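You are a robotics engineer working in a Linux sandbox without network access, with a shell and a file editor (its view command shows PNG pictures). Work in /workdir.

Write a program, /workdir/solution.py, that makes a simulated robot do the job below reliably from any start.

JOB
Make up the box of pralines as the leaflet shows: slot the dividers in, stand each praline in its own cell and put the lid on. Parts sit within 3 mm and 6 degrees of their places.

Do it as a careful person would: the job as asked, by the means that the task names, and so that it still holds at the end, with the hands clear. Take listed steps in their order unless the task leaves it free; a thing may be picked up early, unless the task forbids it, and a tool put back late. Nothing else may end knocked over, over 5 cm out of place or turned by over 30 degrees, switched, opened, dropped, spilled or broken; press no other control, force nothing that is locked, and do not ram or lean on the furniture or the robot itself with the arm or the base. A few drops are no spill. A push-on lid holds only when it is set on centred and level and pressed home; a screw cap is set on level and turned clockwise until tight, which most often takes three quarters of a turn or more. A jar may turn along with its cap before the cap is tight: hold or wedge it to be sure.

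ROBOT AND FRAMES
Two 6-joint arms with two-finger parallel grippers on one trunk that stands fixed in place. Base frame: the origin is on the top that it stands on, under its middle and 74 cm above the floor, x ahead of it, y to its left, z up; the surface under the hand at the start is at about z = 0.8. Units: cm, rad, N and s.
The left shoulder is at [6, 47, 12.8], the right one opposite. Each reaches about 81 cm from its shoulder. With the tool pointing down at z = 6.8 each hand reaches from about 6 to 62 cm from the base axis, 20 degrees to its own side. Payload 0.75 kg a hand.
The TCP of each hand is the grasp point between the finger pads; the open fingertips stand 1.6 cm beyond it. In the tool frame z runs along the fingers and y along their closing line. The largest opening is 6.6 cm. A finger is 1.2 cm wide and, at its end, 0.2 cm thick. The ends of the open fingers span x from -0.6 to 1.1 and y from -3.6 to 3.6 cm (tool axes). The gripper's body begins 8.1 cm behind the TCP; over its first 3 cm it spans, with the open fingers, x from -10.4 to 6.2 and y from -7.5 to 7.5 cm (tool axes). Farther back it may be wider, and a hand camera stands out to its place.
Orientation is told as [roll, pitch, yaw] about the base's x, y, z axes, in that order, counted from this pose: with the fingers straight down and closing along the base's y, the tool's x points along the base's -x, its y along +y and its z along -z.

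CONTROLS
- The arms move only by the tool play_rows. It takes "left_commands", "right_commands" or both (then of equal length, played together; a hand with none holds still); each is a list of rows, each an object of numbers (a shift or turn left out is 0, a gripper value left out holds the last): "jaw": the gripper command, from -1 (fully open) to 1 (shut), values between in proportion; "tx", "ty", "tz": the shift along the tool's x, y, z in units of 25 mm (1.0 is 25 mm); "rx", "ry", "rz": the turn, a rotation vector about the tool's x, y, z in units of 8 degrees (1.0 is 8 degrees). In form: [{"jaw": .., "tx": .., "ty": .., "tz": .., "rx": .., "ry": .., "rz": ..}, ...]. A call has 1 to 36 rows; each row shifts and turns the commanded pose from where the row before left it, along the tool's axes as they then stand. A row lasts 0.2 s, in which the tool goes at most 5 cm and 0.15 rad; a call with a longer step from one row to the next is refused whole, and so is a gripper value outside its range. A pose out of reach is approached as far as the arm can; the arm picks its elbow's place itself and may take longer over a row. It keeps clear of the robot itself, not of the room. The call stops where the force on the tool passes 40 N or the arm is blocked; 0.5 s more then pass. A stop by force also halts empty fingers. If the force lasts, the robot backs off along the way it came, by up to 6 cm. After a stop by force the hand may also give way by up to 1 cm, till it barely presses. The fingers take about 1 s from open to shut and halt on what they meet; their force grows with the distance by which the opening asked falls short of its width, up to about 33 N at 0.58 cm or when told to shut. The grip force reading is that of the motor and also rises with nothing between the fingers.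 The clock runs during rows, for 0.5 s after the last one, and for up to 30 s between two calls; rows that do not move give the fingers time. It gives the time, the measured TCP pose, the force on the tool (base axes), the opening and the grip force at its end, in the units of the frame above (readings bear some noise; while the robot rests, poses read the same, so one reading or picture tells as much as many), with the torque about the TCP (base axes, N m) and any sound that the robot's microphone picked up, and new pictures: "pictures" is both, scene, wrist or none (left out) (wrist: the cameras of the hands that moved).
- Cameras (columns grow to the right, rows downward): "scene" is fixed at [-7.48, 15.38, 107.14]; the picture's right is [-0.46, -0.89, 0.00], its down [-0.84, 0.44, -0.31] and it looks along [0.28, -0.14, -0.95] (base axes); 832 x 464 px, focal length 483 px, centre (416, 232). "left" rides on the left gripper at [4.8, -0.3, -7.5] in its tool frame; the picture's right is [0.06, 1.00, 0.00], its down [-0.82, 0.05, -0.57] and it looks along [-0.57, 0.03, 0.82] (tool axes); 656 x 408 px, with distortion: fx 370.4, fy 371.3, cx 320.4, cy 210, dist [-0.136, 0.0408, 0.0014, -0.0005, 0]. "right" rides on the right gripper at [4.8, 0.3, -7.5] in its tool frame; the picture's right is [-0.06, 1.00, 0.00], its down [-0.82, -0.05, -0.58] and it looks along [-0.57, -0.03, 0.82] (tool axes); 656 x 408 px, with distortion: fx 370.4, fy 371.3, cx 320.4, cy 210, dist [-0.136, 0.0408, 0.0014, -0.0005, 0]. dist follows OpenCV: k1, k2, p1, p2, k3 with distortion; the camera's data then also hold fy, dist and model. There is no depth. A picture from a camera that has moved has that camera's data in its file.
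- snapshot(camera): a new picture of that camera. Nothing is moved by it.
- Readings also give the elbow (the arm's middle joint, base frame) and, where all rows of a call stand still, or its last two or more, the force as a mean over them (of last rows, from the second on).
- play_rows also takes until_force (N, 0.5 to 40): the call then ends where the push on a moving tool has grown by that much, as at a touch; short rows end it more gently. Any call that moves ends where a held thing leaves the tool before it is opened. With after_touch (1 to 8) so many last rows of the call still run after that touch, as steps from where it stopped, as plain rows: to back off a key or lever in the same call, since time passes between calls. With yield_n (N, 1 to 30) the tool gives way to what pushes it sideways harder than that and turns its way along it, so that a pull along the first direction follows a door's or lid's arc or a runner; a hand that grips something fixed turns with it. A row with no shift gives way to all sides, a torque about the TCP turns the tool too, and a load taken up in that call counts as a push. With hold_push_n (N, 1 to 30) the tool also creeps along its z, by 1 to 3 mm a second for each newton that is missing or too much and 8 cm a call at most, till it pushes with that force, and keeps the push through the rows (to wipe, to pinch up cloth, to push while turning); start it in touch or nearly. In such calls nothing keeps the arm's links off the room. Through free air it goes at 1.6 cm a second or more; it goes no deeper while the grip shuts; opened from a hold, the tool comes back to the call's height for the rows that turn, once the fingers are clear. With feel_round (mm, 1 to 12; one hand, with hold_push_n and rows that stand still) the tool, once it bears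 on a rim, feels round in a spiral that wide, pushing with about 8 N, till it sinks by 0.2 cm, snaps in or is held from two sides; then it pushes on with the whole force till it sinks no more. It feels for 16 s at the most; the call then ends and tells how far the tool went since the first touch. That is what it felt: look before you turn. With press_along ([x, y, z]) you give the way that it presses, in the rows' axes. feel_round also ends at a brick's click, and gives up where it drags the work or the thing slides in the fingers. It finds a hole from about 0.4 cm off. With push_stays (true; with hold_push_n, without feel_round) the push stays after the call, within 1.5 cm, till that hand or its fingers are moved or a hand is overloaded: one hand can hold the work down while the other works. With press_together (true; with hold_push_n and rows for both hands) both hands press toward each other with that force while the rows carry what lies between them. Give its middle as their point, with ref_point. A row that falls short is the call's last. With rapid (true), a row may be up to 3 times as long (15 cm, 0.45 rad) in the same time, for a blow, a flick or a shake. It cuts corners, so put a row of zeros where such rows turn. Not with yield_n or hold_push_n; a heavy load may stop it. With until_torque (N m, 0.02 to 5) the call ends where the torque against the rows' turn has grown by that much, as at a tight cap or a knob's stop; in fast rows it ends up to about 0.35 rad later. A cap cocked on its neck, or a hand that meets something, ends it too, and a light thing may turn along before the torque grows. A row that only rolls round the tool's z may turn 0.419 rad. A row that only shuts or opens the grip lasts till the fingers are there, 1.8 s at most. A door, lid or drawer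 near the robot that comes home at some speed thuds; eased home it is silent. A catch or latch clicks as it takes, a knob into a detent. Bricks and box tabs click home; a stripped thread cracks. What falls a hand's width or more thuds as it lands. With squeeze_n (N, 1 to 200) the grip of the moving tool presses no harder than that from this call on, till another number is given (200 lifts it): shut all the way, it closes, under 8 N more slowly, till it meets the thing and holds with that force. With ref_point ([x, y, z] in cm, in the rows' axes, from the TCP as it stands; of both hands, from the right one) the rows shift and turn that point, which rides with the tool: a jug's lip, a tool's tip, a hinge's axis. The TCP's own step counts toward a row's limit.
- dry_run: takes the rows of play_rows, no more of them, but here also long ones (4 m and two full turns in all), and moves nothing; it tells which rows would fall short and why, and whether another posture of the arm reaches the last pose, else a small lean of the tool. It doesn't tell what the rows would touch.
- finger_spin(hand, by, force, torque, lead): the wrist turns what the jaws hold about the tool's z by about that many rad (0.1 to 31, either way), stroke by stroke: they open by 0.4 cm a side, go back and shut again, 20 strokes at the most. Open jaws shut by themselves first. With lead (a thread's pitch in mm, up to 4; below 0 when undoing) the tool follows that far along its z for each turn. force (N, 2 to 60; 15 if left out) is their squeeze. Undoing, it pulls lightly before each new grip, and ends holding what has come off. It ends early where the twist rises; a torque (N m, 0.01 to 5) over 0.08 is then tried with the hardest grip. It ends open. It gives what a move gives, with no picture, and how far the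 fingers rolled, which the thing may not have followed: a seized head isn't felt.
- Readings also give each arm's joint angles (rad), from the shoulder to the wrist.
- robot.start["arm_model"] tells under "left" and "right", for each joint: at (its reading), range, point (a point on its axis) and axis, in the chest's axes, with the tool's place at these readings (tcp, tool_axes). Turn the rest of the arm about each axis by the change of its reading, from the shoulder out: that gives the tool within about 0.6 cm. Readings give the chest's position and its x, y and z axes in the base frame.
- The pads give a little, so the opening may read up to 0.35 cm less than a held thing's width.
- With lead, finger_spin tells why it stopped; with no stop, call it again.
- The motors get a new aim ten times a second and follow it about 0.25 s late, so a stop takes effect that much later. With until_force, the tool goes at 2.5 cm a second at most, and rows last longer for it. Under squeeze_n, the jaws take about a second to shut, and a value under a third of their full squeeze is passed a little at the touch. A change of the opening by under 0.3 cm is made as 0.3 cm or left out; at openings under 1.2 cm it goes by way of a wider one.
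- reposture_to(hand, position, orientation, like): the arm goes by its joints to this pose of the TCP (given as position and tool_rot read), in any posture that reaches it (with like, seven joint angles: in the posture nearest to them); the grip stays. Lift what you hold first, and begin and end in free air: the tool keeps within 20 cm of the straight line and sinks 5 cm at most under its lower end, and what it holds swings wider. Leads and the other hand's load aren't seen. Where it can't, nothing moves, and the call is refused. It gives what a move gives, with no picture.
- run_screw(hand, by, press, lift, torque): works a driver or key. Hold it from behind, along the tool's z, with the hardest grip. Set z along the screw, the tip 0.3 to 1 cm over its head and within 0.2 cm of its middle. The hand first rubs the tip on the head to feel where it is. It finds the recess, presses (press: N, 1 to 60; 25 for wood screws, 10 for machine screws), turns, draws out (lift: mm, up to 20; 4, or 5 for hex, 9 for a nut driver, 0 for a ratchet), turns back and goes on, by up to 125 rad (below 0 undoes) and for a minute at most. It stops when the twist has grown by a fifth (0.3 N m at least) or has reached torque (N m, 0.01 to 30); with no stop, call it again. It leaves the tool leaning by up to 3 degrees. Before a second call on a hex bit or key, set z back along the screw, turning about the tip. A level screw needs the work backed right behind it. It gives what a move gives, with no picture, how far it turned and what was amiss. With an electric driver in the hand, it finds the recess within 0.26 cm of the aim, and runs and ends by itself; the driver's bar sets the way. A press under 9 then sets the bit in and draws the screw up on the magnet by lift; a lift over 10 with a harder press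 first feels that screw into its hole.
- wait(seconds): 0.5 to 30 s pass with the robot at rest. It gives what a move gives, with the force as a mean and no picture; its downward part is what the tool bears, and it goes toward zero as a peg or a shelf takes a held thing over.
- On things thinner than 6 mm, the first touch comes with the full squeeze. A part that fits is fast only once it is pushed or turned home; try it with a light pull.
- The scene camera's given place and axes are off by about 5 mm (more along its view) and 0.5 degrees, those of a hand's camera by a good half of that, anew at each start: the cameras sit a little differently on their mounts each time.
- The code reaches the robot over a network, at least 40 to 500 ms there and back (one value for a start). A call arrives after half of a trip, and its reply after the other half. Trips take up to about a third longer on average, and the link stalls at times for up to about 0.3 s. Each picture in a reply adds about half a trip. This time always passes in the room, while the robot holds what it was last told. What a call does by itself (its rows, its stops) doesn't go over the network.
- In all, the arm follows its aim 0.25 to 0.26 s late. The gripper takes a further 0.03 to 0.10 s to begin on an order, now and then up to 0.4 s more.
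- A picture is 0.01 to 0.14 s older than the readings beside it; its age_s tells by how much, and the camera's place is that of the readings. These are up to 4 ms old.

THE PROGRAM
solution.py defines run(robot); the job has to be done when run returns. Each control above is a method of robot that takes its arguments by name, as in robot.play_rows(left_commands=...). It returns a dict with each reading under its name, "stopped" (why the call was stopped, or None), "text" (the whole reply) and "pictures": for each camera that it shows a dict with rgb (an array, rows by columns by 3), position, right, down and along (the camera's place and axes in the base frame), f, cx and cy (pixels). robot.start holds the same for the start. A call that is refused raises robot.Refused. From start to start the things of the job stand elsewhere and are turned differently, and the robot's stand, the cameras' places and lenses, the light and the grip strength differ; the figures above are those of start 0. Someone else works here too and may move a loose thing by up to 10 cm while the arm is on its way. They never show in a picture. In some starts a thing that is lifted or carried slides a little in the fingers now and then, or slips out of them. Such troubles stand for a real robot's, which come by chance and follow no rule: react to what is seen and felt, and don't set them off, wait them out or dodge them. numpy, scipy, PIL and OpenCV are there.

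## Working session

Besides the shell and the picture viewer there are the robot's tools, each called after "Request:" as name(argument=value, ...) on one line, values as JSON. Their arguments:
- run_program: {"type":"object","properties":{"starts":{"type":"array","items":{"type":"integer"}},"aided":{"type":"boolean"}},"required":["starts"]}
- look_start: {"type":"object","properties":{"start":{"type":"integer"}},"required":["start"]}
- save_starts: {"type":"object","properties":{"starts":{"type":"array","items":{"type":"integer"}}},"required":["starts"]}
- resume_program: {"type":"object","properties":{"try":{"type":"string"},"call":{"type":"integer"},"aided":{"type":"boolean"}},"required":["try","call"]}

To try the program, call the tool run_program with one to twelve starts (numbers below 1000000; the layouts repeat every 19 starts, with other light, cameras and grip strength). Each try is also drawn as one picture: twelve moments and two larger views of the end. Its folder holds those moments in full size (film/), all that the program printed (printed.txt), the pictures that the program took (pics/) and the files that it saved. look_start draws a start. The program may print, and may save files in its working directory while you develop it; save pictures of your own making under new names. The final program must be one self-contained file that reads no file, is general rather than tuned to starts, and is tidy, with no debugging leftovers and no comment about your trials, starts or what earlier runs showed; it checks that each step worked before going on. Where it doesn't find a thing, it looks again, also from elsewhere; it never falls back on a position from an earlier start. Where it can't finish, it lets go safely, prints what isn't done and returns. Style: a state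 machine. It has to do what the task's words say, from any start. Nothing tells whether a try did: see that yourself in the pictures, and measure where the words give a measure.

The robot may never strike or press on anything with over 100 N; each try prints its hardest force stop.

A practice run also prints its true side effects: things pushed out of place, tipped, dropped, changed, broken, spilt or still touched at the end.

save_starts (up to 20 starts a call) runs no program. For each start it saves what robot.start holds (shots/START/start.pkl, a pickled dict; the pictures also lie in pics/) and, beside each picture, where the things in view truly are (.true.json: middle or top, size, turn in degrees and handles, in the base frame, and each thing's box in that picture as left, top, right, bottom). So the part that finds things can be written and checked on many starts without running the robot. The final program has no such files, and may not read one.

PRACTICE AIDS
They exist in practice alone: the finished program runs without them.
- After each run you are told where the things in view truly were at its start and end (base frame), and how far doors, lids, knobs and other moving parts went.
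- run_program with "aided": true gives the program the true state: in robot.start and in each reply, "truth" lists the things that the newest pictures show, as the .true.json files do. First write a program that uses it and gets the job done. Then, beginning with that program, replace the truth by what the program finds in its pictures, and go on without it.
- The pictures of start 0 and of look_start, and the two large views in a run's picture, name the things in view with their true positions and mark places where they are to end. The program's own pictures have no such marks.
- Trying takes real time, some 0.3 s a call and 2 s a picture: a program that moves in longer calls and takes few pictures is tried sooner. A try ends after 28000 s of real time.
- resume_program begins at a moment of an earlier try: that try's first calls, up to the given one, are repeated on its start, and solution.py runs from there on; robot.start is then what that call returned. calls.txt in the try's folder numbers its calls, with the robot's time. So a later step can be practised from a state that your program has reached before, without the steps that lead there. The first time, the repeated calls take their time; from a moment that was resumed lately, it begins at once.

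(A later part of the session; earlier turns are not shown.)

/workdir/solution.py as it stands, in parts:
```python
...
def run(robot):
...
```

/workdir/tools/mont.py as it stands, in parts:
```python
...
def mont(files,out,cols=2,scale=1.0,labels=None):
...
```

View /workdir/v/a.png

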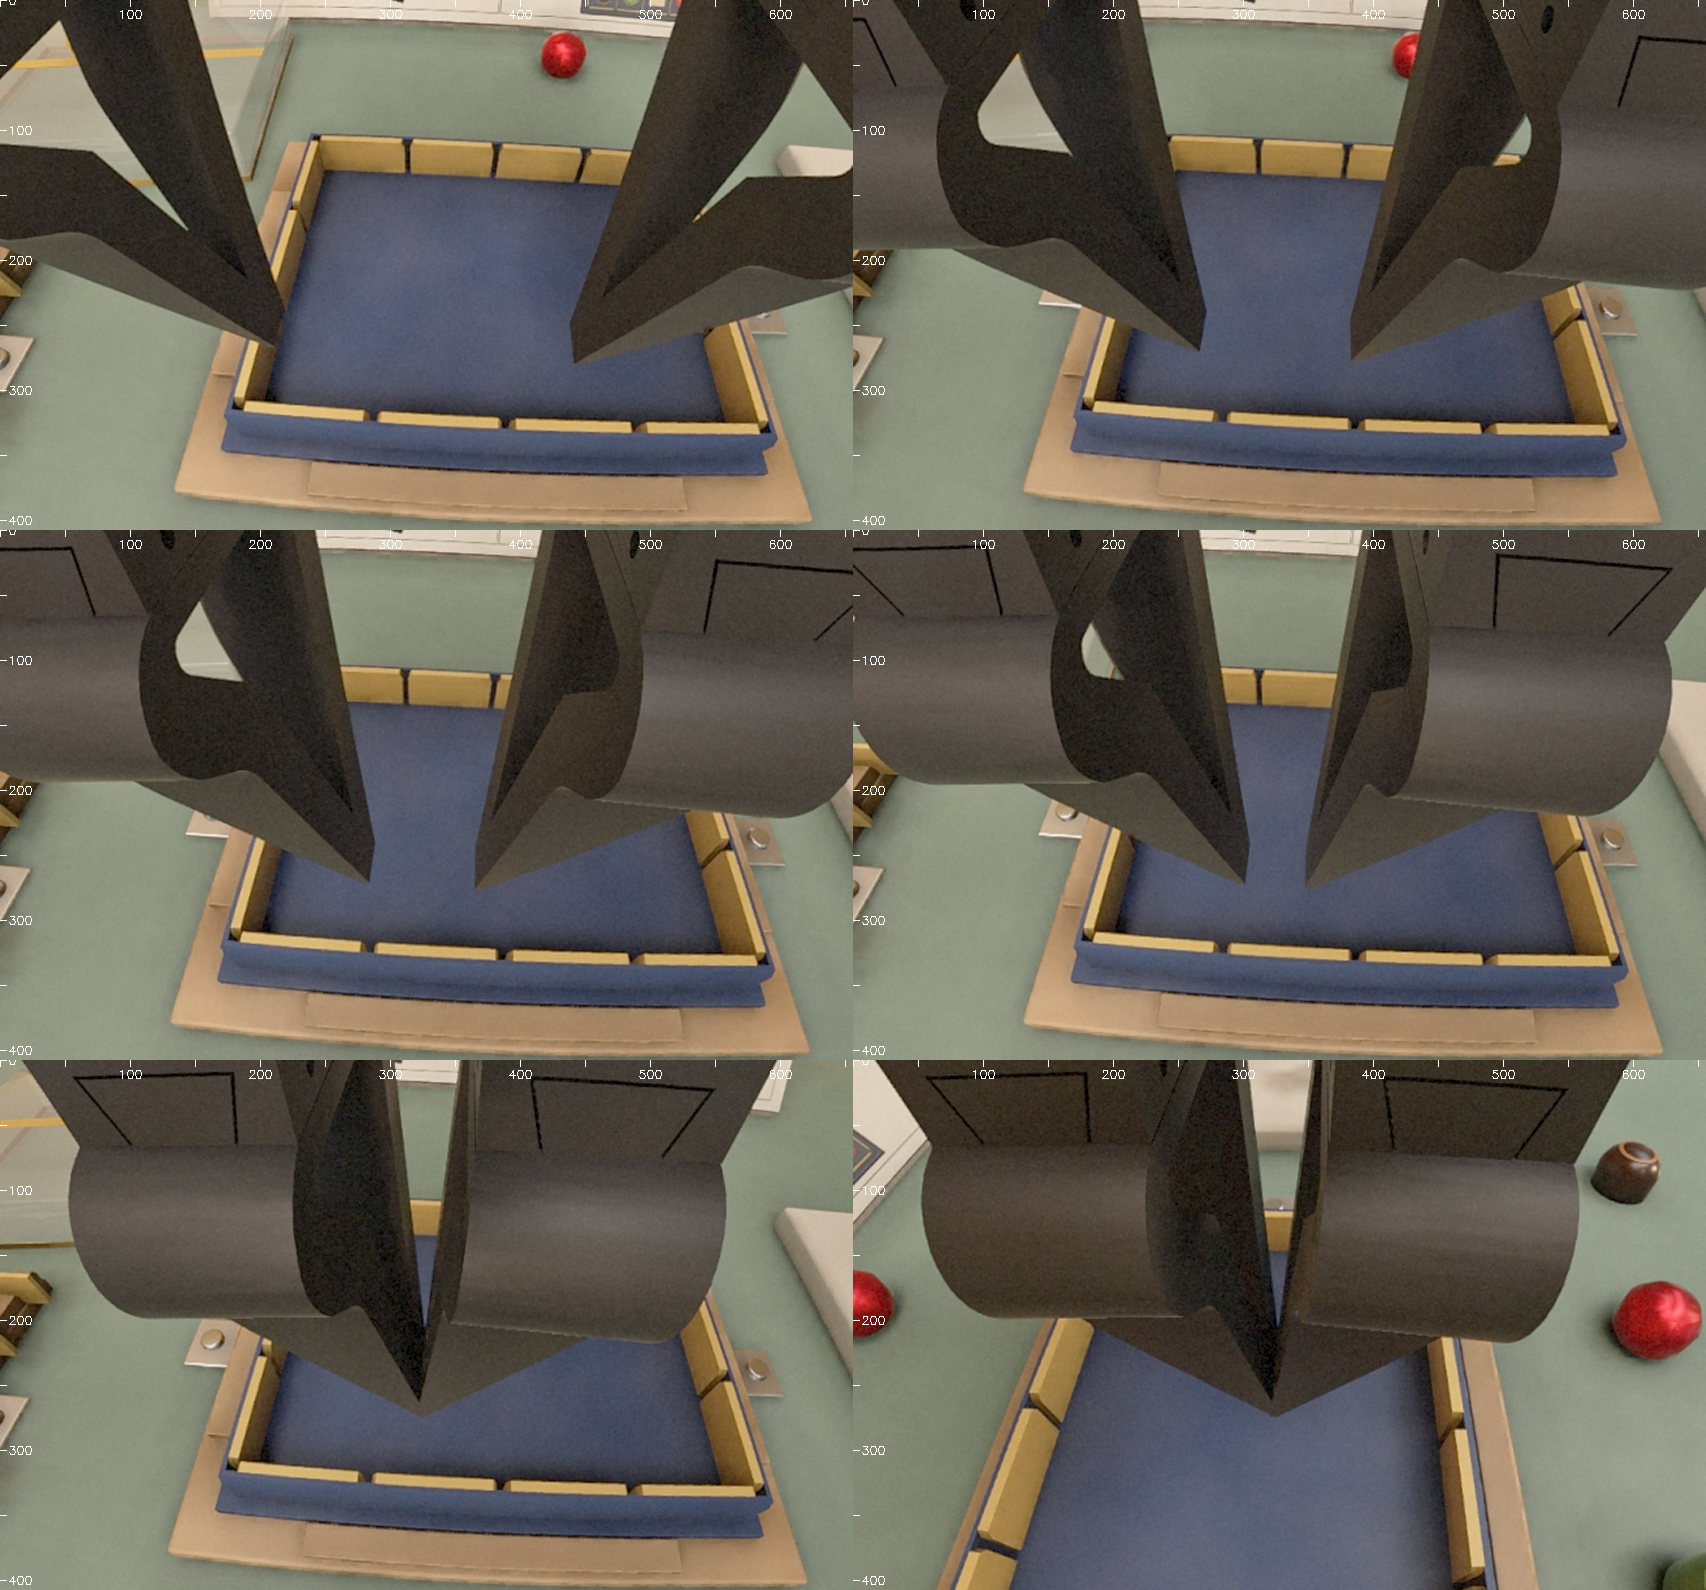

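```bash
cd /workdir; cat > tools/vis.py <<'E'
import numpy as np, cv2
from scipy.spatial.transform import Rotation as Rot
def T_(R=None,p=None):
    T=np.eye(4)
    if R is not None:T[:3,:3]=R
    if p is not None:T[:3,3]=p
    return T
def inv(T): return T_(T[:3,:3].T,-T[:3,:3].T@T[:3,3])
def ap(T,P): return np.asarray(P)@T[:3,:3].T+T[:3,3]
def twist(v): return T_(Rot.from_rotvec(v[3:]).as_matrix(),v[:3])
def untwist(T): return np.r_[T[:3,3],Rot.from_matrix(T[:3,:3]).as_rotvec()]
class Pic:
    def __init__(s,p):
        s.rgb=p['rgb'];s.h,s.w=s.rgb.shape[:2]
        s.f=np.array([p['f'],p.get('fy',p['f'])]);s.c=np.array([p['cx'],p['cy']])-0.5;s.dist=np.array(p.get('dist',np.zeros(5)),float)
        s.T=T_(Rot.from_matrix(np.c_[p['right'],p['down'],p['along']]).as_matrix(),p['position'])
        s.img=cv2.GaussianBlur(s.rgb.astype(np.float32),(0,0),0.7)
    def project(s,P):
        x,y=P[...,0]/P[...,2],P[...,1]/P[...,2];k1,k2,p1,p2,k3=s.dist
        r=x*x+y*y;g=1+r*(k1+r*(k2+r*k3))
        return np.stack([x*g+2*p1*x*y+p2*(r+2*x*x),y*g+p1*(r+2*y*y)+2*p2*x*y],-1)*s.f+s.c
    def rays(s,uv):
        uv=np.asarray(uv,float);d=np.concatenate([(uv-s.c)/s.f,np.ones(uv.shape[:-1]+(1,))],-1)
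        for i in range(8): d[...,:2]+=(uv-s.project(d))/s.f
        return d
def sample(ch,uv):
    uv=np.asarray(uv,np.float32);sh=uv.shape[:-1]
    from scipy.ndimage import map_coordinates
    return map_coordinates(ch,[uv[...,1].ravel(),uv[...,0].ravel()],order=1,mode='nearest').reshape(sh)
class Model:
    def __init__(s): s.faces=[];s.edges=[];s.tones=[];s.owner=[]
    def solid(s,A,B,tone,top=None,use=True):
        A,B=np.array(A,float),np.array(B,float);c=(A.mean(0)+B.mean(0))/2;n=len(A)
        F=[A[:3],B[:3]]+[np.array([A[i],A[(i+1)%n],B[i]]) for i in range(n)]
        pl=np.tile([0,0,1.,1e6],(10,1));tn=np.full(10,float(tone))
        for k,f in enumerate(F):
            m=np.cross(f[1]-f[0],f[2]-f[0]);m/=np.linalg.norm(m)
            if m@(f[0]-c)<0:m=-m
            pl[k]=np.r_[m,m@f[0]]
            if top is not None and m[2]>.9:tn[k]=top
        if use:
            for i in range(n): s.edges+=[(A[i],A[(i+1)%n]),(B[i],B[(i+1)%n]),(A[i],B[i])];s.owner+=[len(s.faces)]*3
        s.faces.append(pl);s.tones.append(tn)
    def block(s,x0,x1,y0,y1,z0,z1,tone,**k):
        r=[(x0,y0),(x1,y0),(x1,y1),(x0,y1)]
        s.solid([p+(z0,) for p in r],[p+(z1,) for p in r],tone,**k)
    def plate(s,along,outline,t0,t1,tone,**k):
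        f=(lambda u,z,t:(u,t,z)) if along=='x' else (lambda u,z,t:(t,u,z))
        s.solid([f(u,z,t0) for u,z in outline],[f(u,z,t1) for u,z in outline],tone,**k)
    def cast(s,o,d,back=np.nan):
        F=np.array(s.faces,np.float32);num=F[...,3]-F[...,:3]@o.astype(np.float32);den=(d.astype(np.float32)@F[...,:3].reshape(-1,3).T).reshape(len(d),len(F),-1)
        den[np.abs(den)<1e-9]=1e-9
        t=num/den;tin=np.where(den<0,t,-1e9);k=tin.argmax(2);tn=tin.max(2);tf=np.where(den>0,t,1e9).min(2)
        tn[(tn>tf)|(tn<0)]=np.inf;m=tn.argmin(1);i=np.arange(len(d));dep=tn[i,m]
        return dep,np.where(np.isfinite(dep),np.array(s.tones)[m,k[i,m]],back)
    def points(s,ei,t):
        E=np.array(s.edges)[ei];d=E[:,1]-E[:,0]
        return E[:,0]+d*t[:,None],d/np.linalg.norm(d,axis=1)[:,None]
    def spread(s,step=.4):
        ei=[];t=[]
        for i,(a,b) in enumerate(s.edges):
            n=max(1,int(np.linalg.norm(b-a)/step));ei+=[i]*n;t+=list((np.arange(n)+.5)/n)
        return np.array(ei),np.array(t)
def normals(pic,Pc,Dc):
    uv=pic.project(Pc);t=pic.project(Pc+.01*Dc)-uv;t/=np.linalg.norm(t,axis=1)[:,None]+1e-12
    return uv,np.c_[-t[:,1],t[:,0]]
def visible(pic,M,T,step=.4,mask=None,back=np.nan,mind=.25):
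    ei,t=M.spread(step);P,D=M.points(ei,t);Pc=ap(T,P)
    ok=(Pc[:,2]>1)&(np.abs(Pc[:,0])<1.15*Pc[:,2])&(np.abs(Pc[:,1])<.75*Pc[:,2])
    ei,t,P,D,Pc=ei[ok],t[ok],P[ok],D[ok],Pc[ok]
    uv,n=normals(pic,Pc,D@T[:3,:3].T)
    ok=(uv>3).all(1)&(uv[:,0]<pic.w-4)&(uv[:,1]<pic.h-4)
    if mask is not None: ok&=sample(mask,uv)<.5
    ei,t,P,Pc,uv,n=ei[ok],t[ok],P[ok],Pc[ok],uv[ok],n[ok]
    Ti=inv(T);o=Ti[:3,3]
    cast=lambda k:M.cast(o,pic.rays(uv+k*n)@Ti[:3,:3].T,back)
    (d1,a),(d2,b)=cast(-.15),cast(.15)
    ok=(np.abs(np.minimum(d1,d2)-Pc[:,2])<.12)&(np.abs(a-b)>mind)
    ei,t,uv,n,a,b=ei[ok],t[ok],uv[ok],n[ok],a[ok],b[ok]
    ok=(np.abs(cast(-1.8)[1]-a)<mind)&(np.abs(cast(1.8)[1]-b)<mind)
    return ei[ok],t[ok],np.sign(b-a)[ok]
def search(ch,uv,n,reach,minstep=4):
    s=np.arange(-reach-1,reach+1.01,.5)
    pr=sample(ch,uv[:,None]+s[None,:,None]*n[:,None])
    g=(pr[:,2:]-pr[:,:-2]);s=s[1:-1]
    pk=np.zeros_like(g,bool);pk[:,1:-1]=(g[:,1:-1]>=g[:,2:])&(g[:,1:-1]>g[:,:-2])
    sc=np.where(pk,np.sqrt(np.maximum(g,0))*np.exp(-.5*(s/reach)**2),0);k=np.clip(sc.argmax(1),1,len(s)-2);i=np.arange(len(k))
    a,b,c=g[i,k-1],g[i,k],g[i,k+1]
    off=s[k]+.5*np.clip(.5*(a-c)/np.minimum(a-2*b+c,-1e-6),-1,1)
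    return off,np.where((sc.max(1)>0)&(b>minstep),b,0)
def fit(pic,ch,M,T,reaches=(10,6,4,3,2,2),mask=None,back=np.nan,prior=(3,.15),step=.4):
    T0=T.copy()
    for it,reach in enumerate(reaches):
        if it%2==0:
            ei,t,sg=visible(pic,M,T,step,mask,back);P,D=M.points(ei,t)
        for rep in range(2):
            uv,n=normals(pic,ap(T,P),D@T[:3,:3].T);n=n*sg[:,None]
            off,st=search(ch,uv,n,reach);q=uv+off[:,None]*n;w0=np.minimum(st/15,1)
            for k in range(4):
                Pc=ap(T,P);u=pic.project(Pc);r=((q-u)*n).sum(1)
                Jm=np.stack([((pic.project(ap(twist(e*1e-4),Pc))-u)*n).sum(1)/1e-4 for e in np.eye(6)],1)
                w=w0/(1+(r/(reach*.2))**2)
                W=np.diag(np.r_[[prior[0]**-2]*3,[prior[1]**-2]*3])
                H=Jm.T@(Jm*w[:,None])+W
                T=twist(np.linalg.solve(H,Jm.T@(w*r)-W@untwist(T@inv(T0))))@T
    good=(st>0)&(np.abs(r)<1)
    return T,dict(ei=ei,t=t,q=q,n=n,r=r,w=w0,good=good,H=H)
def overlay(pic,M,T,info=None,s=2,gamma=.7,**k):
    im=cv2.resize((255*(pic.rgb[...,::-1]/255.)**gamma).astype(np.uint8),None,fx=s,fy=s,interpolation=cv2.INTER_CUBIC)
    if info is None:
        ei,t,sg=visible(pic,M,T,.15,**k);good=np.ones(len(ei),bool)
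    else: ei,t,good=info['ei'],info['t'],info['good']
    for u,g in zip(pic.project(ap(T,M.points(ei,t)[0])),good):
        cv2.circle(im,tuple(np.round(((u+.5)*s-.5)*8).astype(int)),8,(0,255,0) if g else (255,0,255),-1,cv2.LINE_AA,3)
    return im[::-1,::-1].copy()
BOXP=dict(px=4.0,py=4.0,ix=5.95,iy=7.95,lt=.3,zf=1.1,zt=3.1,sw=.125,cw=.25,ch=.35,wt=.3,wc=.15,wh=.4,fx=7.05,fy=9.05,z0=.8,bx=8.6,by=10.6,cl=.6)
def box_model(p=BOXP):
    g=type('P',(),p);M=Model()
    for along,n,pitch,half,inner in(('x',3,g.px,g.ix,g.iy),('y',4,g.py,g.iy,g.ix)):
        for sd in(-1,1):
            for i in range(n):
                a,b=(i-n/2)*pitch,(i+1-n/2)*pitch
                L=[(a+g.cw,g.zt),(a+g.sw,g.zt-g.ch),(a+g.sw,g.zf)] if i else [(-half,g.zt),(-half,g.zf)]
                R=[(b-g.sw,g.zf),(b-g.sw,g.zt-g.ch),(b-g.cw,g.zt)] if i<n-1 else [(half,g.zf),(half,g.zt)]
                M.plate(along,L+R,sd*inner,sd*(inner+g.lt),1.)
            o=inner+g.lt;h=half+g.lt+g.wt
            M.plate('y' if along=='x' else 'x',[(sd*o,g.zf),(sd*(o+g.wt),g.zf),(sd*(o+g.wt),g.zt-g.wh),(sd*(o+g.wt-g.wc),g.zt),(sd*o,g.zt)],-h,h,0.,use=False)
    M.block(-g.fx,g.fx,-g.fy,g.fy,g.z0,g.zf,0.)
    M.block(-g.bx,g.bx,-g.by,g.by,0,g.z0,.7,use=False)
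    for sd in(-1,1):
        M.block(sd*(g.fx+.05),sd*(g.bx-.3),-g.fy*.62,g.fy*.62,g.z0,g.z0+.35,np.nan,use=False)
        M.block(-g.fx*.62,g.fx*.62,sd*(g.fy+.05),sd*(g.by-.3),g.z0,g.z0+.35,np.nan,use=False)
    return M
def load(run,n,cam='left'):
    import json
    b=f'runs/{run}/pics/{n}_{cam}' if not run.startswith('shots') else f'{run}/pics/{n}_{cam}'
    p=json.load(open(b+'.json'));p['rgb']=cv2.imread(b+'.png')[...,::-1].copy();return Pic(p)
def fingermask(pic):
    r,g,b=pic.img[...,0],pic.img[...,1],pic.img[...,2]
    m=((pic.img.max(2)<60)&(b<r+5)).astype(np.uint8)
    m=cv2.morphologyEx(m,cv2.MORPH_OPEN,np.ones((9,9),np.uint8))
    return cv2.dilate(m,np.ones((11,11),np.uint8)).astype(np.float32)
E
cat > t1.py <<'E'
import sys; sys.path.insert(0,'tools')
from vis import *; from mont import *
M=box_model();ims=[]
for n in ['010','012','014','017','019','026']:
    pic=load('003_start0',n);T=inv(pic.T)@T_(None,[30.5,6,0])
    ims.append(overlay(pic,M,T,s=1.25))
mont(ims,'v/a.png',2)
E
python3 t1.py
```

```text
(no output)
```

View /workdir/v/a.png

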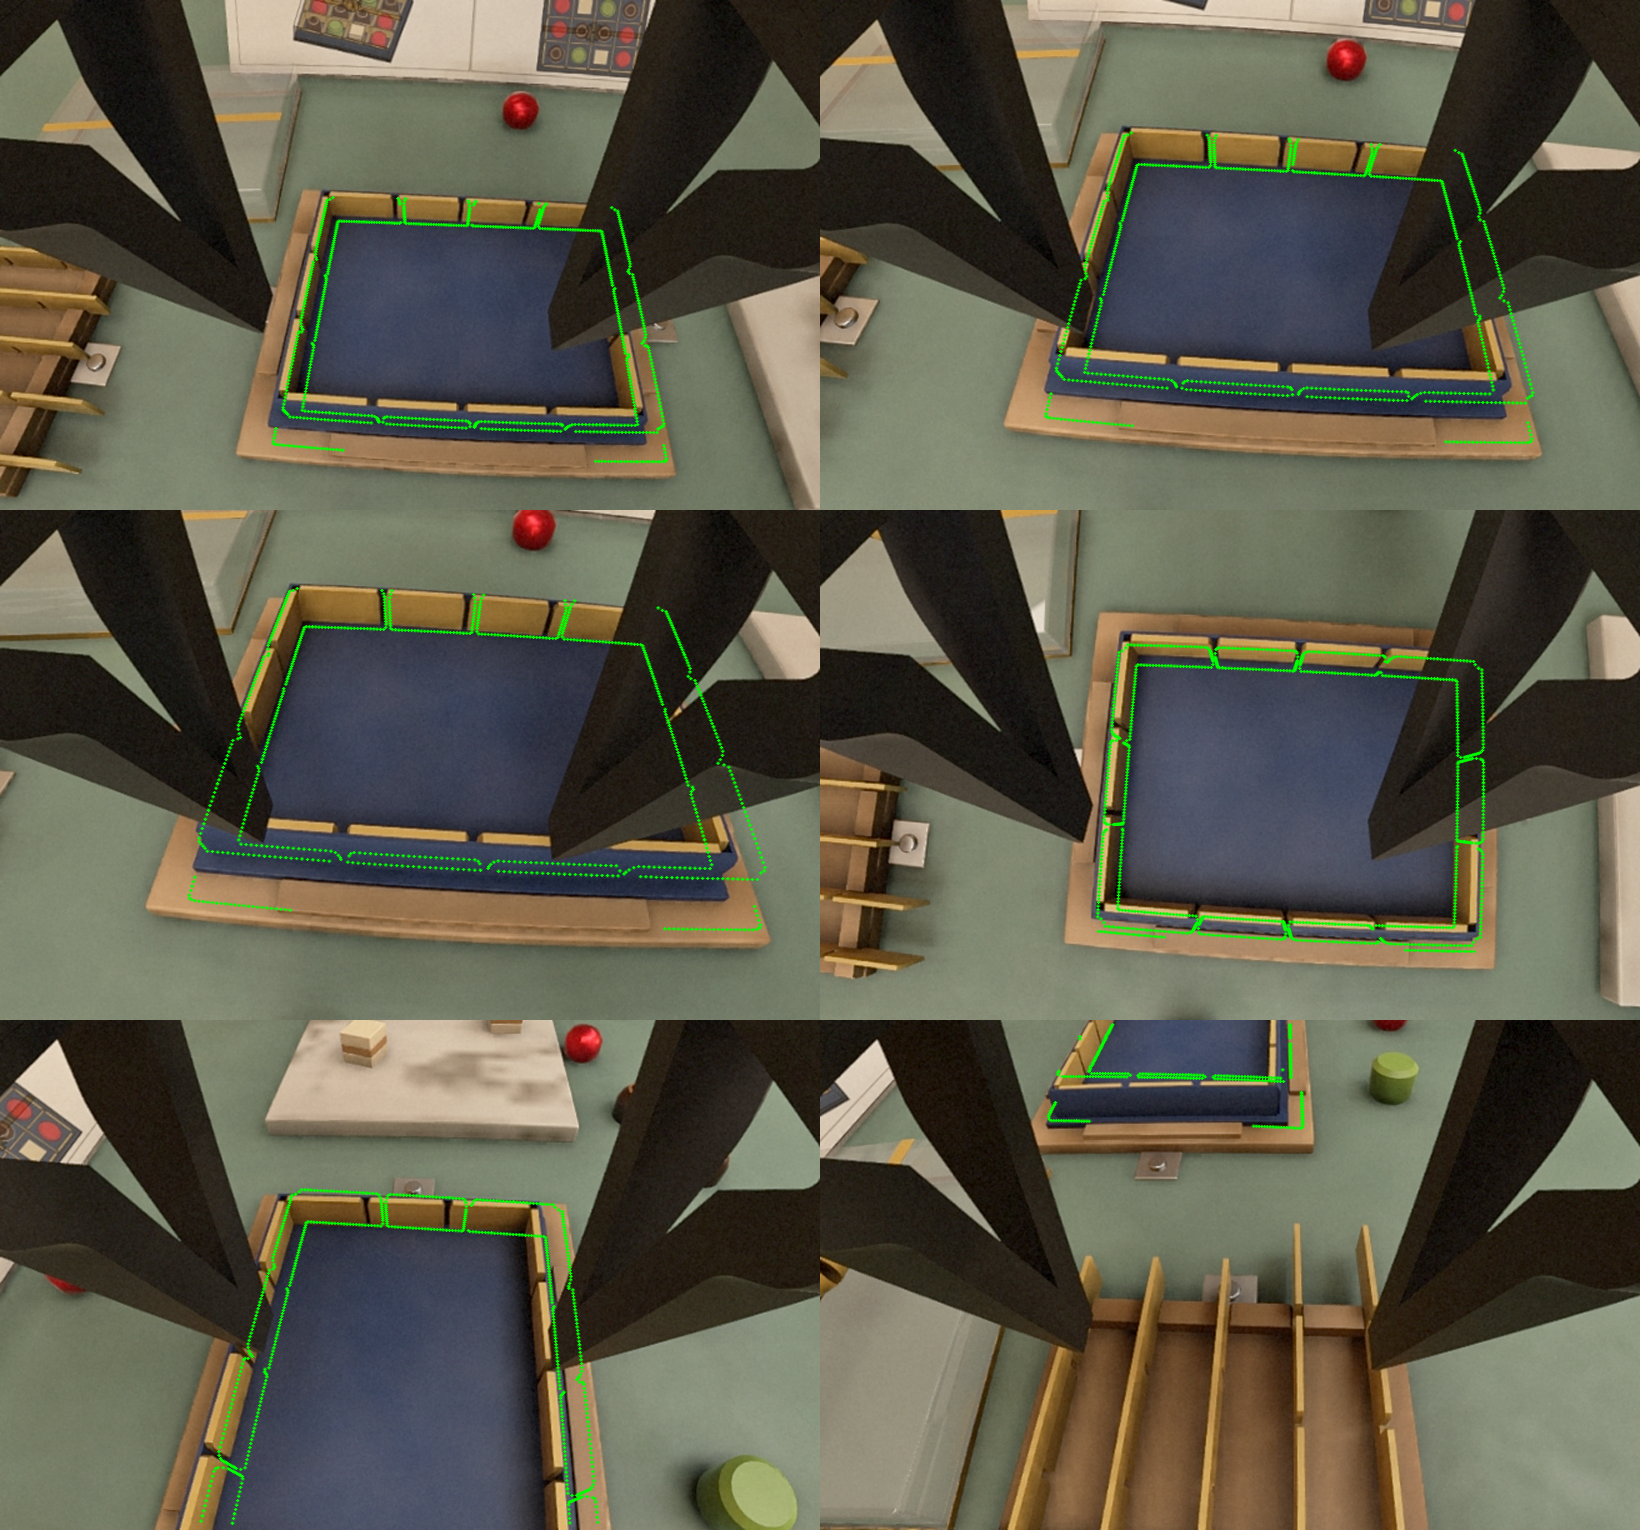

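```bash
cd /workdir; cat >> tools/vis.py <<'E'
def bundle(views,make,P,free,chan,rounds=4,first=(20,14,10,6,4,3,2,2),mask=None,verbose=True,**kw):
    from scipy.optimize import least_squares
    P=dict(P);Ts=[T for _,T in views];pics=[p for p,_ in views]
    chs=[chan(p) for p in pics];ms=[mask(p) if mask else None for p in pics]
    for rd in range(rounds):
        M=make(P);infos=[]
        for i,p in enumerate(pics):
            Ts[i],inf=fit(p,chs[i],M,Ts[i],first if rd==0 else (5,3,3),ms[i],step=.2,**kw);infos.append(inf)
        cache={}
        def res(x):
            key=x[:len(free)].tobytes()
            if key not in cache:
                Q=dict(P);Q.update(zip(free,x));Mx=make(Q);cache[key]=[Mx.points(inf['ei'],inf['t'])[0] for inf in infos]
            out=[(x[:len(free)]-[P[k] for k in free])*1.0]
            for i,(p,inf) in enumerate(zip(pics,infos)):
                T=twist(x[len(free)+6*i:len(free)+6*i+6])@Ts[i]
                out.append(((inf['q']-p.project(ap(T,cache[key][i])))*inf['n']).sum(1)*inf['w'])
            return np.concatenate(out)
        s=least_squares(res,np.r_[[P[k] for k in free],np.zeros(6*len(pics))],loss='cauchy',f_scale=.5 if rd>1 else 1.5,max_nfev=15,x_scale='jac',diff_step=None)
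        P.update(zip(free,map(float,s.x)))
        Ts=[twist(s.x[len(free)+6*i:len(free)+6*i+6])@Ts[i] for i in range(len(pics))]
        if verbose:print(rd,'med',np.median(np.abs(s.fun)).round(3),{k:round(P[k],3) for k in free})
    return P,Ts,infos
E
cat > t1.py <<'E'
import sys; sys.path.insert(0,'tools')
from vis import *; from mont import *
np.set_printoptions(suppress=True,linewidth=200,precision=2)
views=[]
for n in ['010','012','014','017','019','026','008']:
    pic=load('003_start0',n);views.append((pic,inv(pic.T)@T_(None,[31,6.5,0])))
for n in ['189','193']:
    pic=load('004_start0',n);views.append((pic,inv(pic.T)@T_(None,[31,6.5,0])))
P,Ts,infos=bundle(views,box_model,BOXP,['px','ix','iy','lt','zt','sw','cw','ch','fx','fy','z0'],lambda p:p.img[...,0],5,mask=fingermask,back=.5)
M=box_model(P)
for (pic,_),T in zip(views,Ts):
    W=pic.T@T;print(W[:3,3],np.degrees(untwist(W)[3:]))
mont([overlay(v[0],M,T,inf,s=1.25) for v,T,inf in zip(views,Ts,infos)][:6],'v/a.png',2)
E
time python3 t1.py
```

```text
0 med 0.126 {'px': 3.994, 'ix': 5.946, 'iy': 7.949, 'lt': 0.324, 'zt': 2.866, 'sw': 0.161, 'cw': 0.262, 'ch': 0.402, 'fx': 7.048, 'fy': 9.033, 'z0': 0.693}
1 med 0.125 {'px': 3.98, 'ix': 5.938, 'iy': 7.939, 'lt': 0.323, 'zt': 2.867, 'sw': 0.163, 'cw': 0.269, 'ch': 0.422, 'fx': 7.042, 'fy': 9.025, 'z0': 0.699}
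2 med 0.114 {'px': 3.983, 'ix': 5.951, 'iy': 7.952, 'lt': 0.321, 'zt': 2.872, 'sw': 0.157, 'cw': 0.269, 'ch': 0.417, 'fx': 7.05, 'fy': 9.036, 'z0': 0.696}
3 med 0.113 {'px': 3.981, 'ix': 5.95, 'iy': 7.951, 'lt': 0.321, 'zt': 2.872, 'sw': 0.157, 'cw': 0.269, 'ch': 0.417, 'fx': 7.049, 'fy': 9.034, 'z0': 0.696}
4 med 0.113 {'px': 3.981, 'ix': 5.95, 'iy': 7.951, 'lt': 0.321, 'zt': 2.872, 'sw': 0.157, 'cw': 0.269, 'ch': 0.417, 'fx': 7.049, 'fy': 9.034, 'z0': 0.696}
[31.32  6.57 -0.52] [1.54 1.49 0.27]
[31.49  6.47 -0.54] [1.47 1.45 0.34]
[31.59  6.39 -0.56] [1.51 1.43 0.42]
[31.01  6.09 -0.1 ] [ 0.83  1.79 -0.47]
[31.34  5.58 -0.36] [1.34 1.87 0.3 ]
[31.23  5.33 -0.73] [0.18 2.51 0.36]
[31.16  6.47 -0.34] [1.34 1.75 0.14]
[31.49  6.4  -0.49] [1.47 1.51 0.4 ]
[31.49  6.37 -0.5 ] [1.44 1.51 0.4 ]
real	0m7.097s
user	0m12.561s
sys	0m0.202s
```

View /workdir/v/a.png

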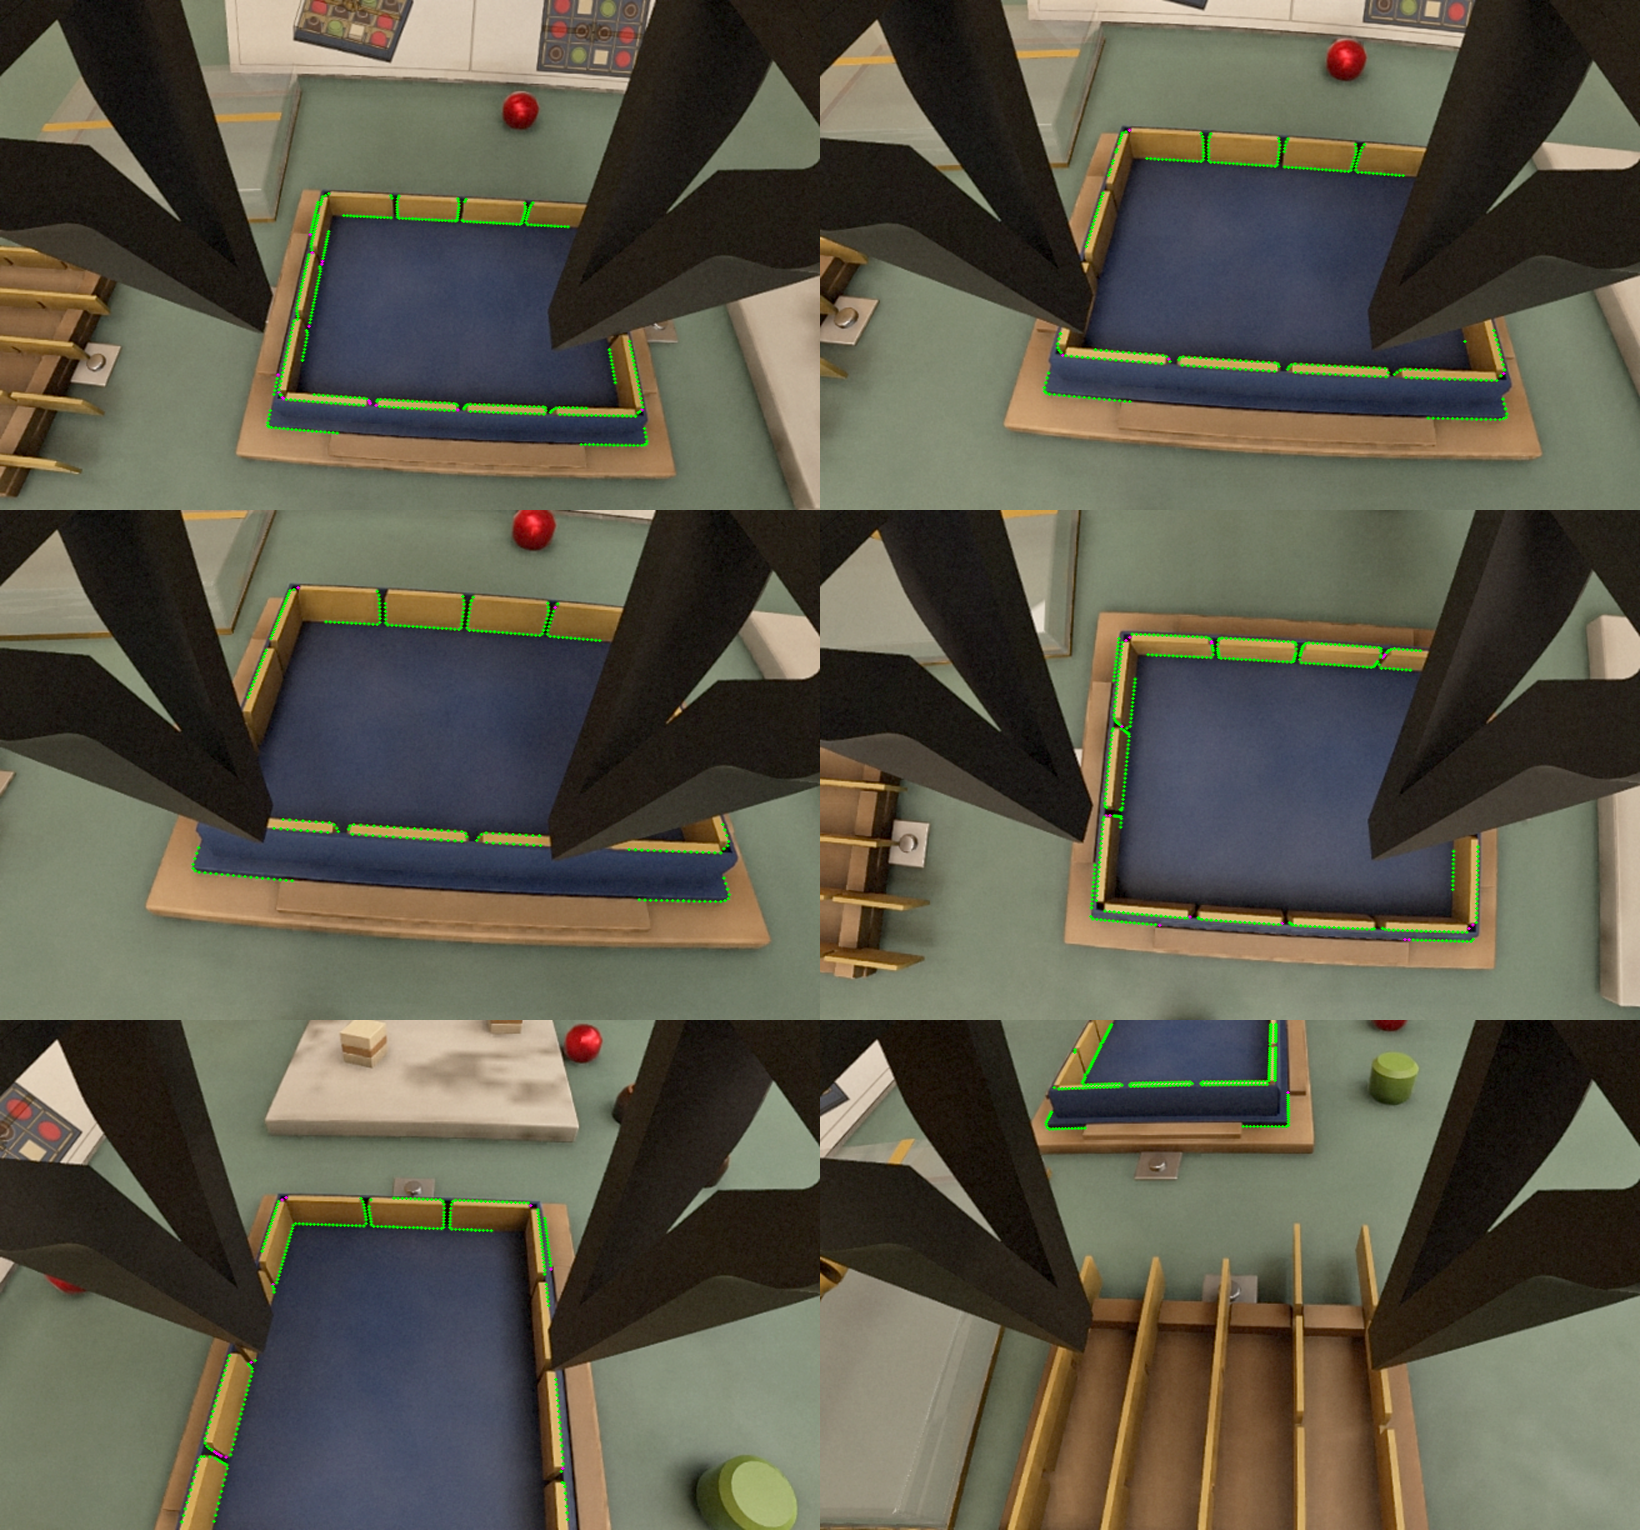

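```bash
cd /workdir; cat >> tools/vis.py <<'E'
RACKP=dict(sp=2.8,L=8.2,S=6.2,th=.1,z0=.8,zt=2.6,pitch=4.,sw=.15,cw=.27,ch=.4,nd=.95,bx=6.9,by=4.5,ri=3.5,ro=4.5,rz=1.5)
def rack_model(p=RACKP):
    g=type('P',(),p);M=Model()
    for k in range(5):
        x=(k-2)*g.sp
        if k<2:
            for i in range(4):
                a,b=(i-2)*g.pitch,(i-1)*g.pitch
                L=[(a+g.cw,g.zt),(a+g.sw,g.zt-g.ch),(a+g.sw,g.z0)] if i else [(-g.L,g.zt),(-g.L,g.z0)]
                R=[(b-g.sw,g.z0),(b-g.sw,g.zt-g.ch),(b-g.cw,g.zt)] if i<3 else [(g.L,g.z0),(g.L,g.zt)]
                M.plate('y',L+R,x-g.th,x+g.th,.7,top=1.)
            M.block(x-g.th,x+g.th,-5,5,g.z0,g.zt-g.nd,.7,use=False)
        else: M.block(x-g.th,x+g.th,-g.S,g.S,g.z0,g.zt,.7,top=1.)
    M.block(-g.bx,g.bx,-g.by,g.by,0,g.z0,.6,use=False)
    for sd in(-1,1): M.block(-g.bx,g.bx,sd*g.ri,sd*g.ro,g.z0,g.rz,.6,use=False)
    return M
E
cat > t1.py <<'E'
import sys; sys.path.insert(0,'tools')
from vis import *; from mont import *
np.set_printoptions(suppress=True,linewidth=200,precision=2)
views=[]
for n,o,r in [('022',(0,0,0),(0,0,0)),('024',(0,0,0),(0,0,0)),('026',(0,0,0),(0,0,0)),('029',(0,0,0),(0,0,0))]:
    pic=load('003_start0',n);views.append((pic,inv(pic.T)@twist(np.r_[np.array([26.5,31,0])+o,np.radians(r)])))
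M=rack_model()
ims=[overlay(v[0],M,v[1],s=1.25,back=.3) for v in views]
mont(ims,'v/a.png',2)
E
time python3 t1.py
```

```text
real	0m0.635s
user	0m0.935s
sys	0m0.084s
```

View /workdir/v/a.png

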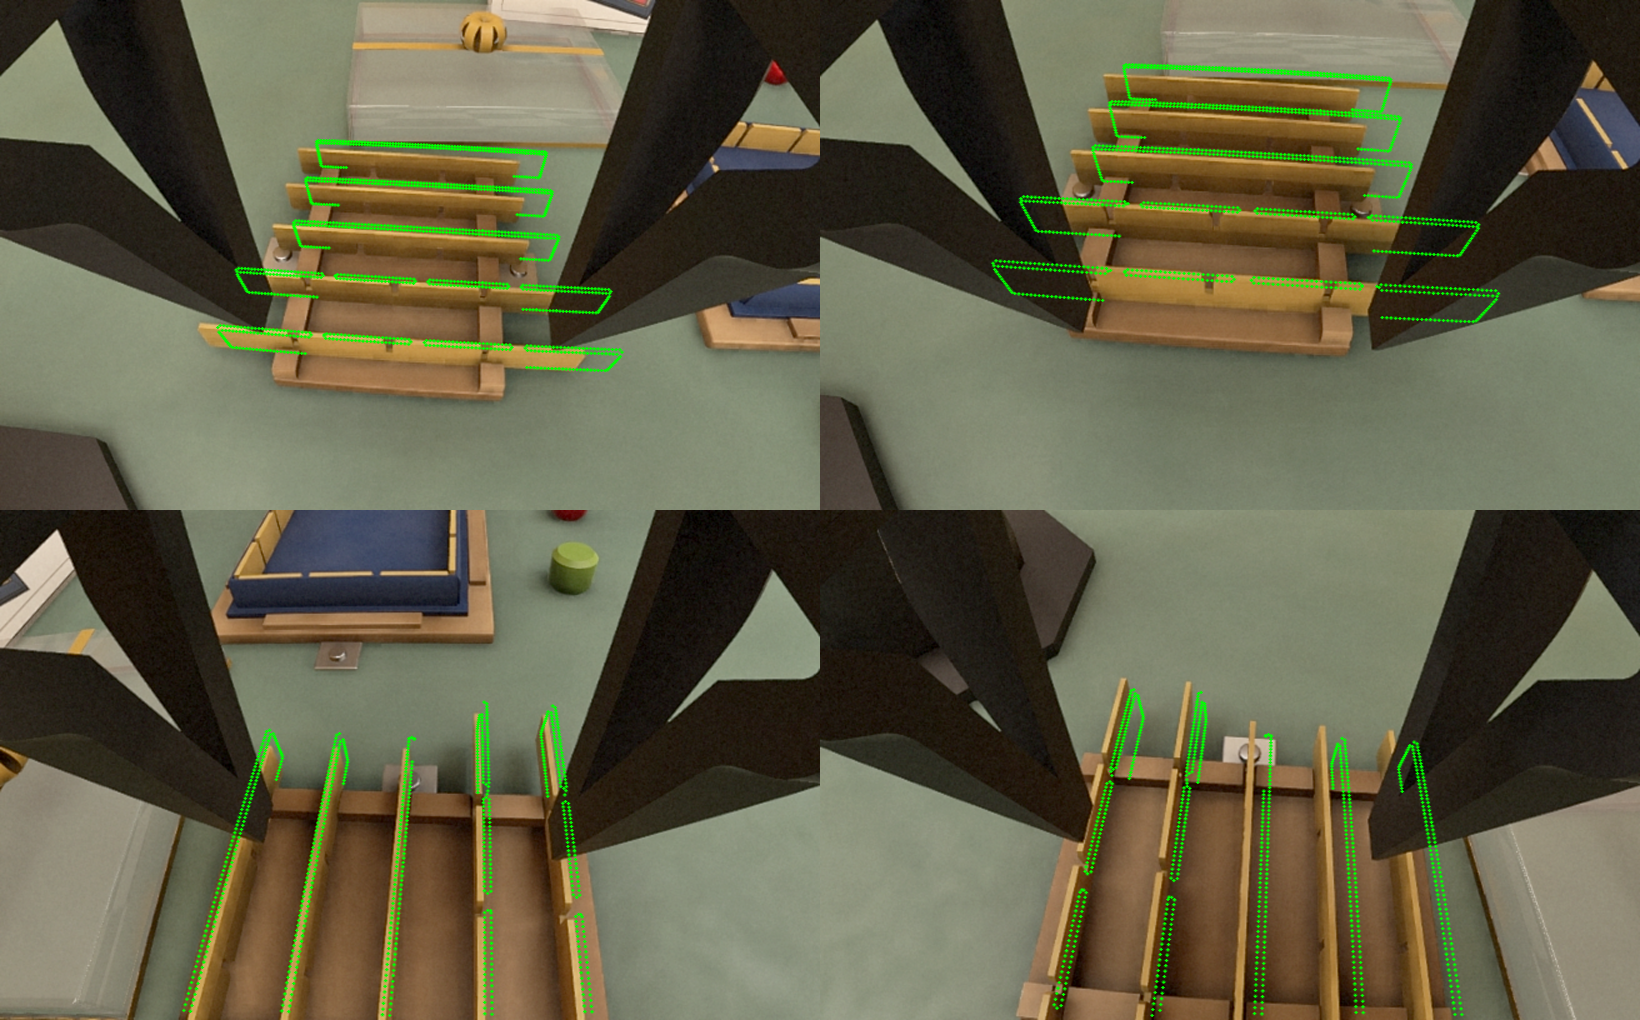

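```bash
cd /workdir; cat > t1.py <<'E'
import sys; sys.path.insert(0,'tools')
from vis import *; from mont import *
np.set_printoptions(suppress=True,linewidth=200,precision=2)
views=[]
for n,o,r in [('022',(0,1.15,-.4),(1.5,1.5,0)),('024',(0,1.15,-.4),(1.5,1.5,0)),('026',(0.1,.55,-.4),(1,1.5,0)),('029',(0.4,.9,-.3),(1,1,0))]:
    pic=load('003_start0',n);views.append((pic,inv(pic.T)@twist(np.r_[np.array([26.5,31,0])+o,np.radians(r)])))
P,Ts,infos=bundle(views,rack_model,RACKP,['L','S','th','z0','pitch','cw'],lambda p:p.img[...,1]-.6*p.img[...,2],5,first=(10,8,6,4,3,2),mask=fingermask,back=.3)
M=rack_model(P)
for (pic,_),T in zip(views,Ts):
    W=pic.T@T;print(W[:3,3],np.degrees(untwist(W)[3:]))
mont([overlay(v[0],M,T,inf,s=1.5) for v,T,inf in zip(views,Ts,infos)][:6],'v/a.png',2)
E
time python3 t1.py
```

```text
0 med 0.079 {'L': 8.152, 'S': 6.204, 'th': 0.114, 'z0': 0.851, 'pitch': 3.989, 'cw': 0.258}
1 med 0.083 {'L': 8.143, 'S': 6.205, 'th': 0.113, 'z0': 0.858, 'pitch': 3.981, 'cw': 0.256}
2 med 0.082 {'L': 8.178, 'S': 6.213, 'th': 0.113, 'z0': 0.84, 'pitch': 3.991, 'cw': 0.257}
3 med 0.082 {'L': 8.178, 'S': 6.213, 'th': 0.113, 'z0': 0.841, 'pitch': 3.989, 'cw': 0.256}
4 med 0.082 {'L': 8.178, 'S': 6.213, 'th': 0.113, 'z0': 0.841, 'pitch': 3.99, 'cw': 0.256}
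[26.65 32.26 -0.75] [1.2  1.87 0.37]
[26.84 32.22 -0.75] [1.17 1.75 0.46]
[26.56 31.17 -0.52] [0.66 2.37 0.48]
[26.87 32.08  2.32] [  0.69 -13.74   0.57]
real	0m2.895s
user	0m4.467s
sys	0m0.114s
```

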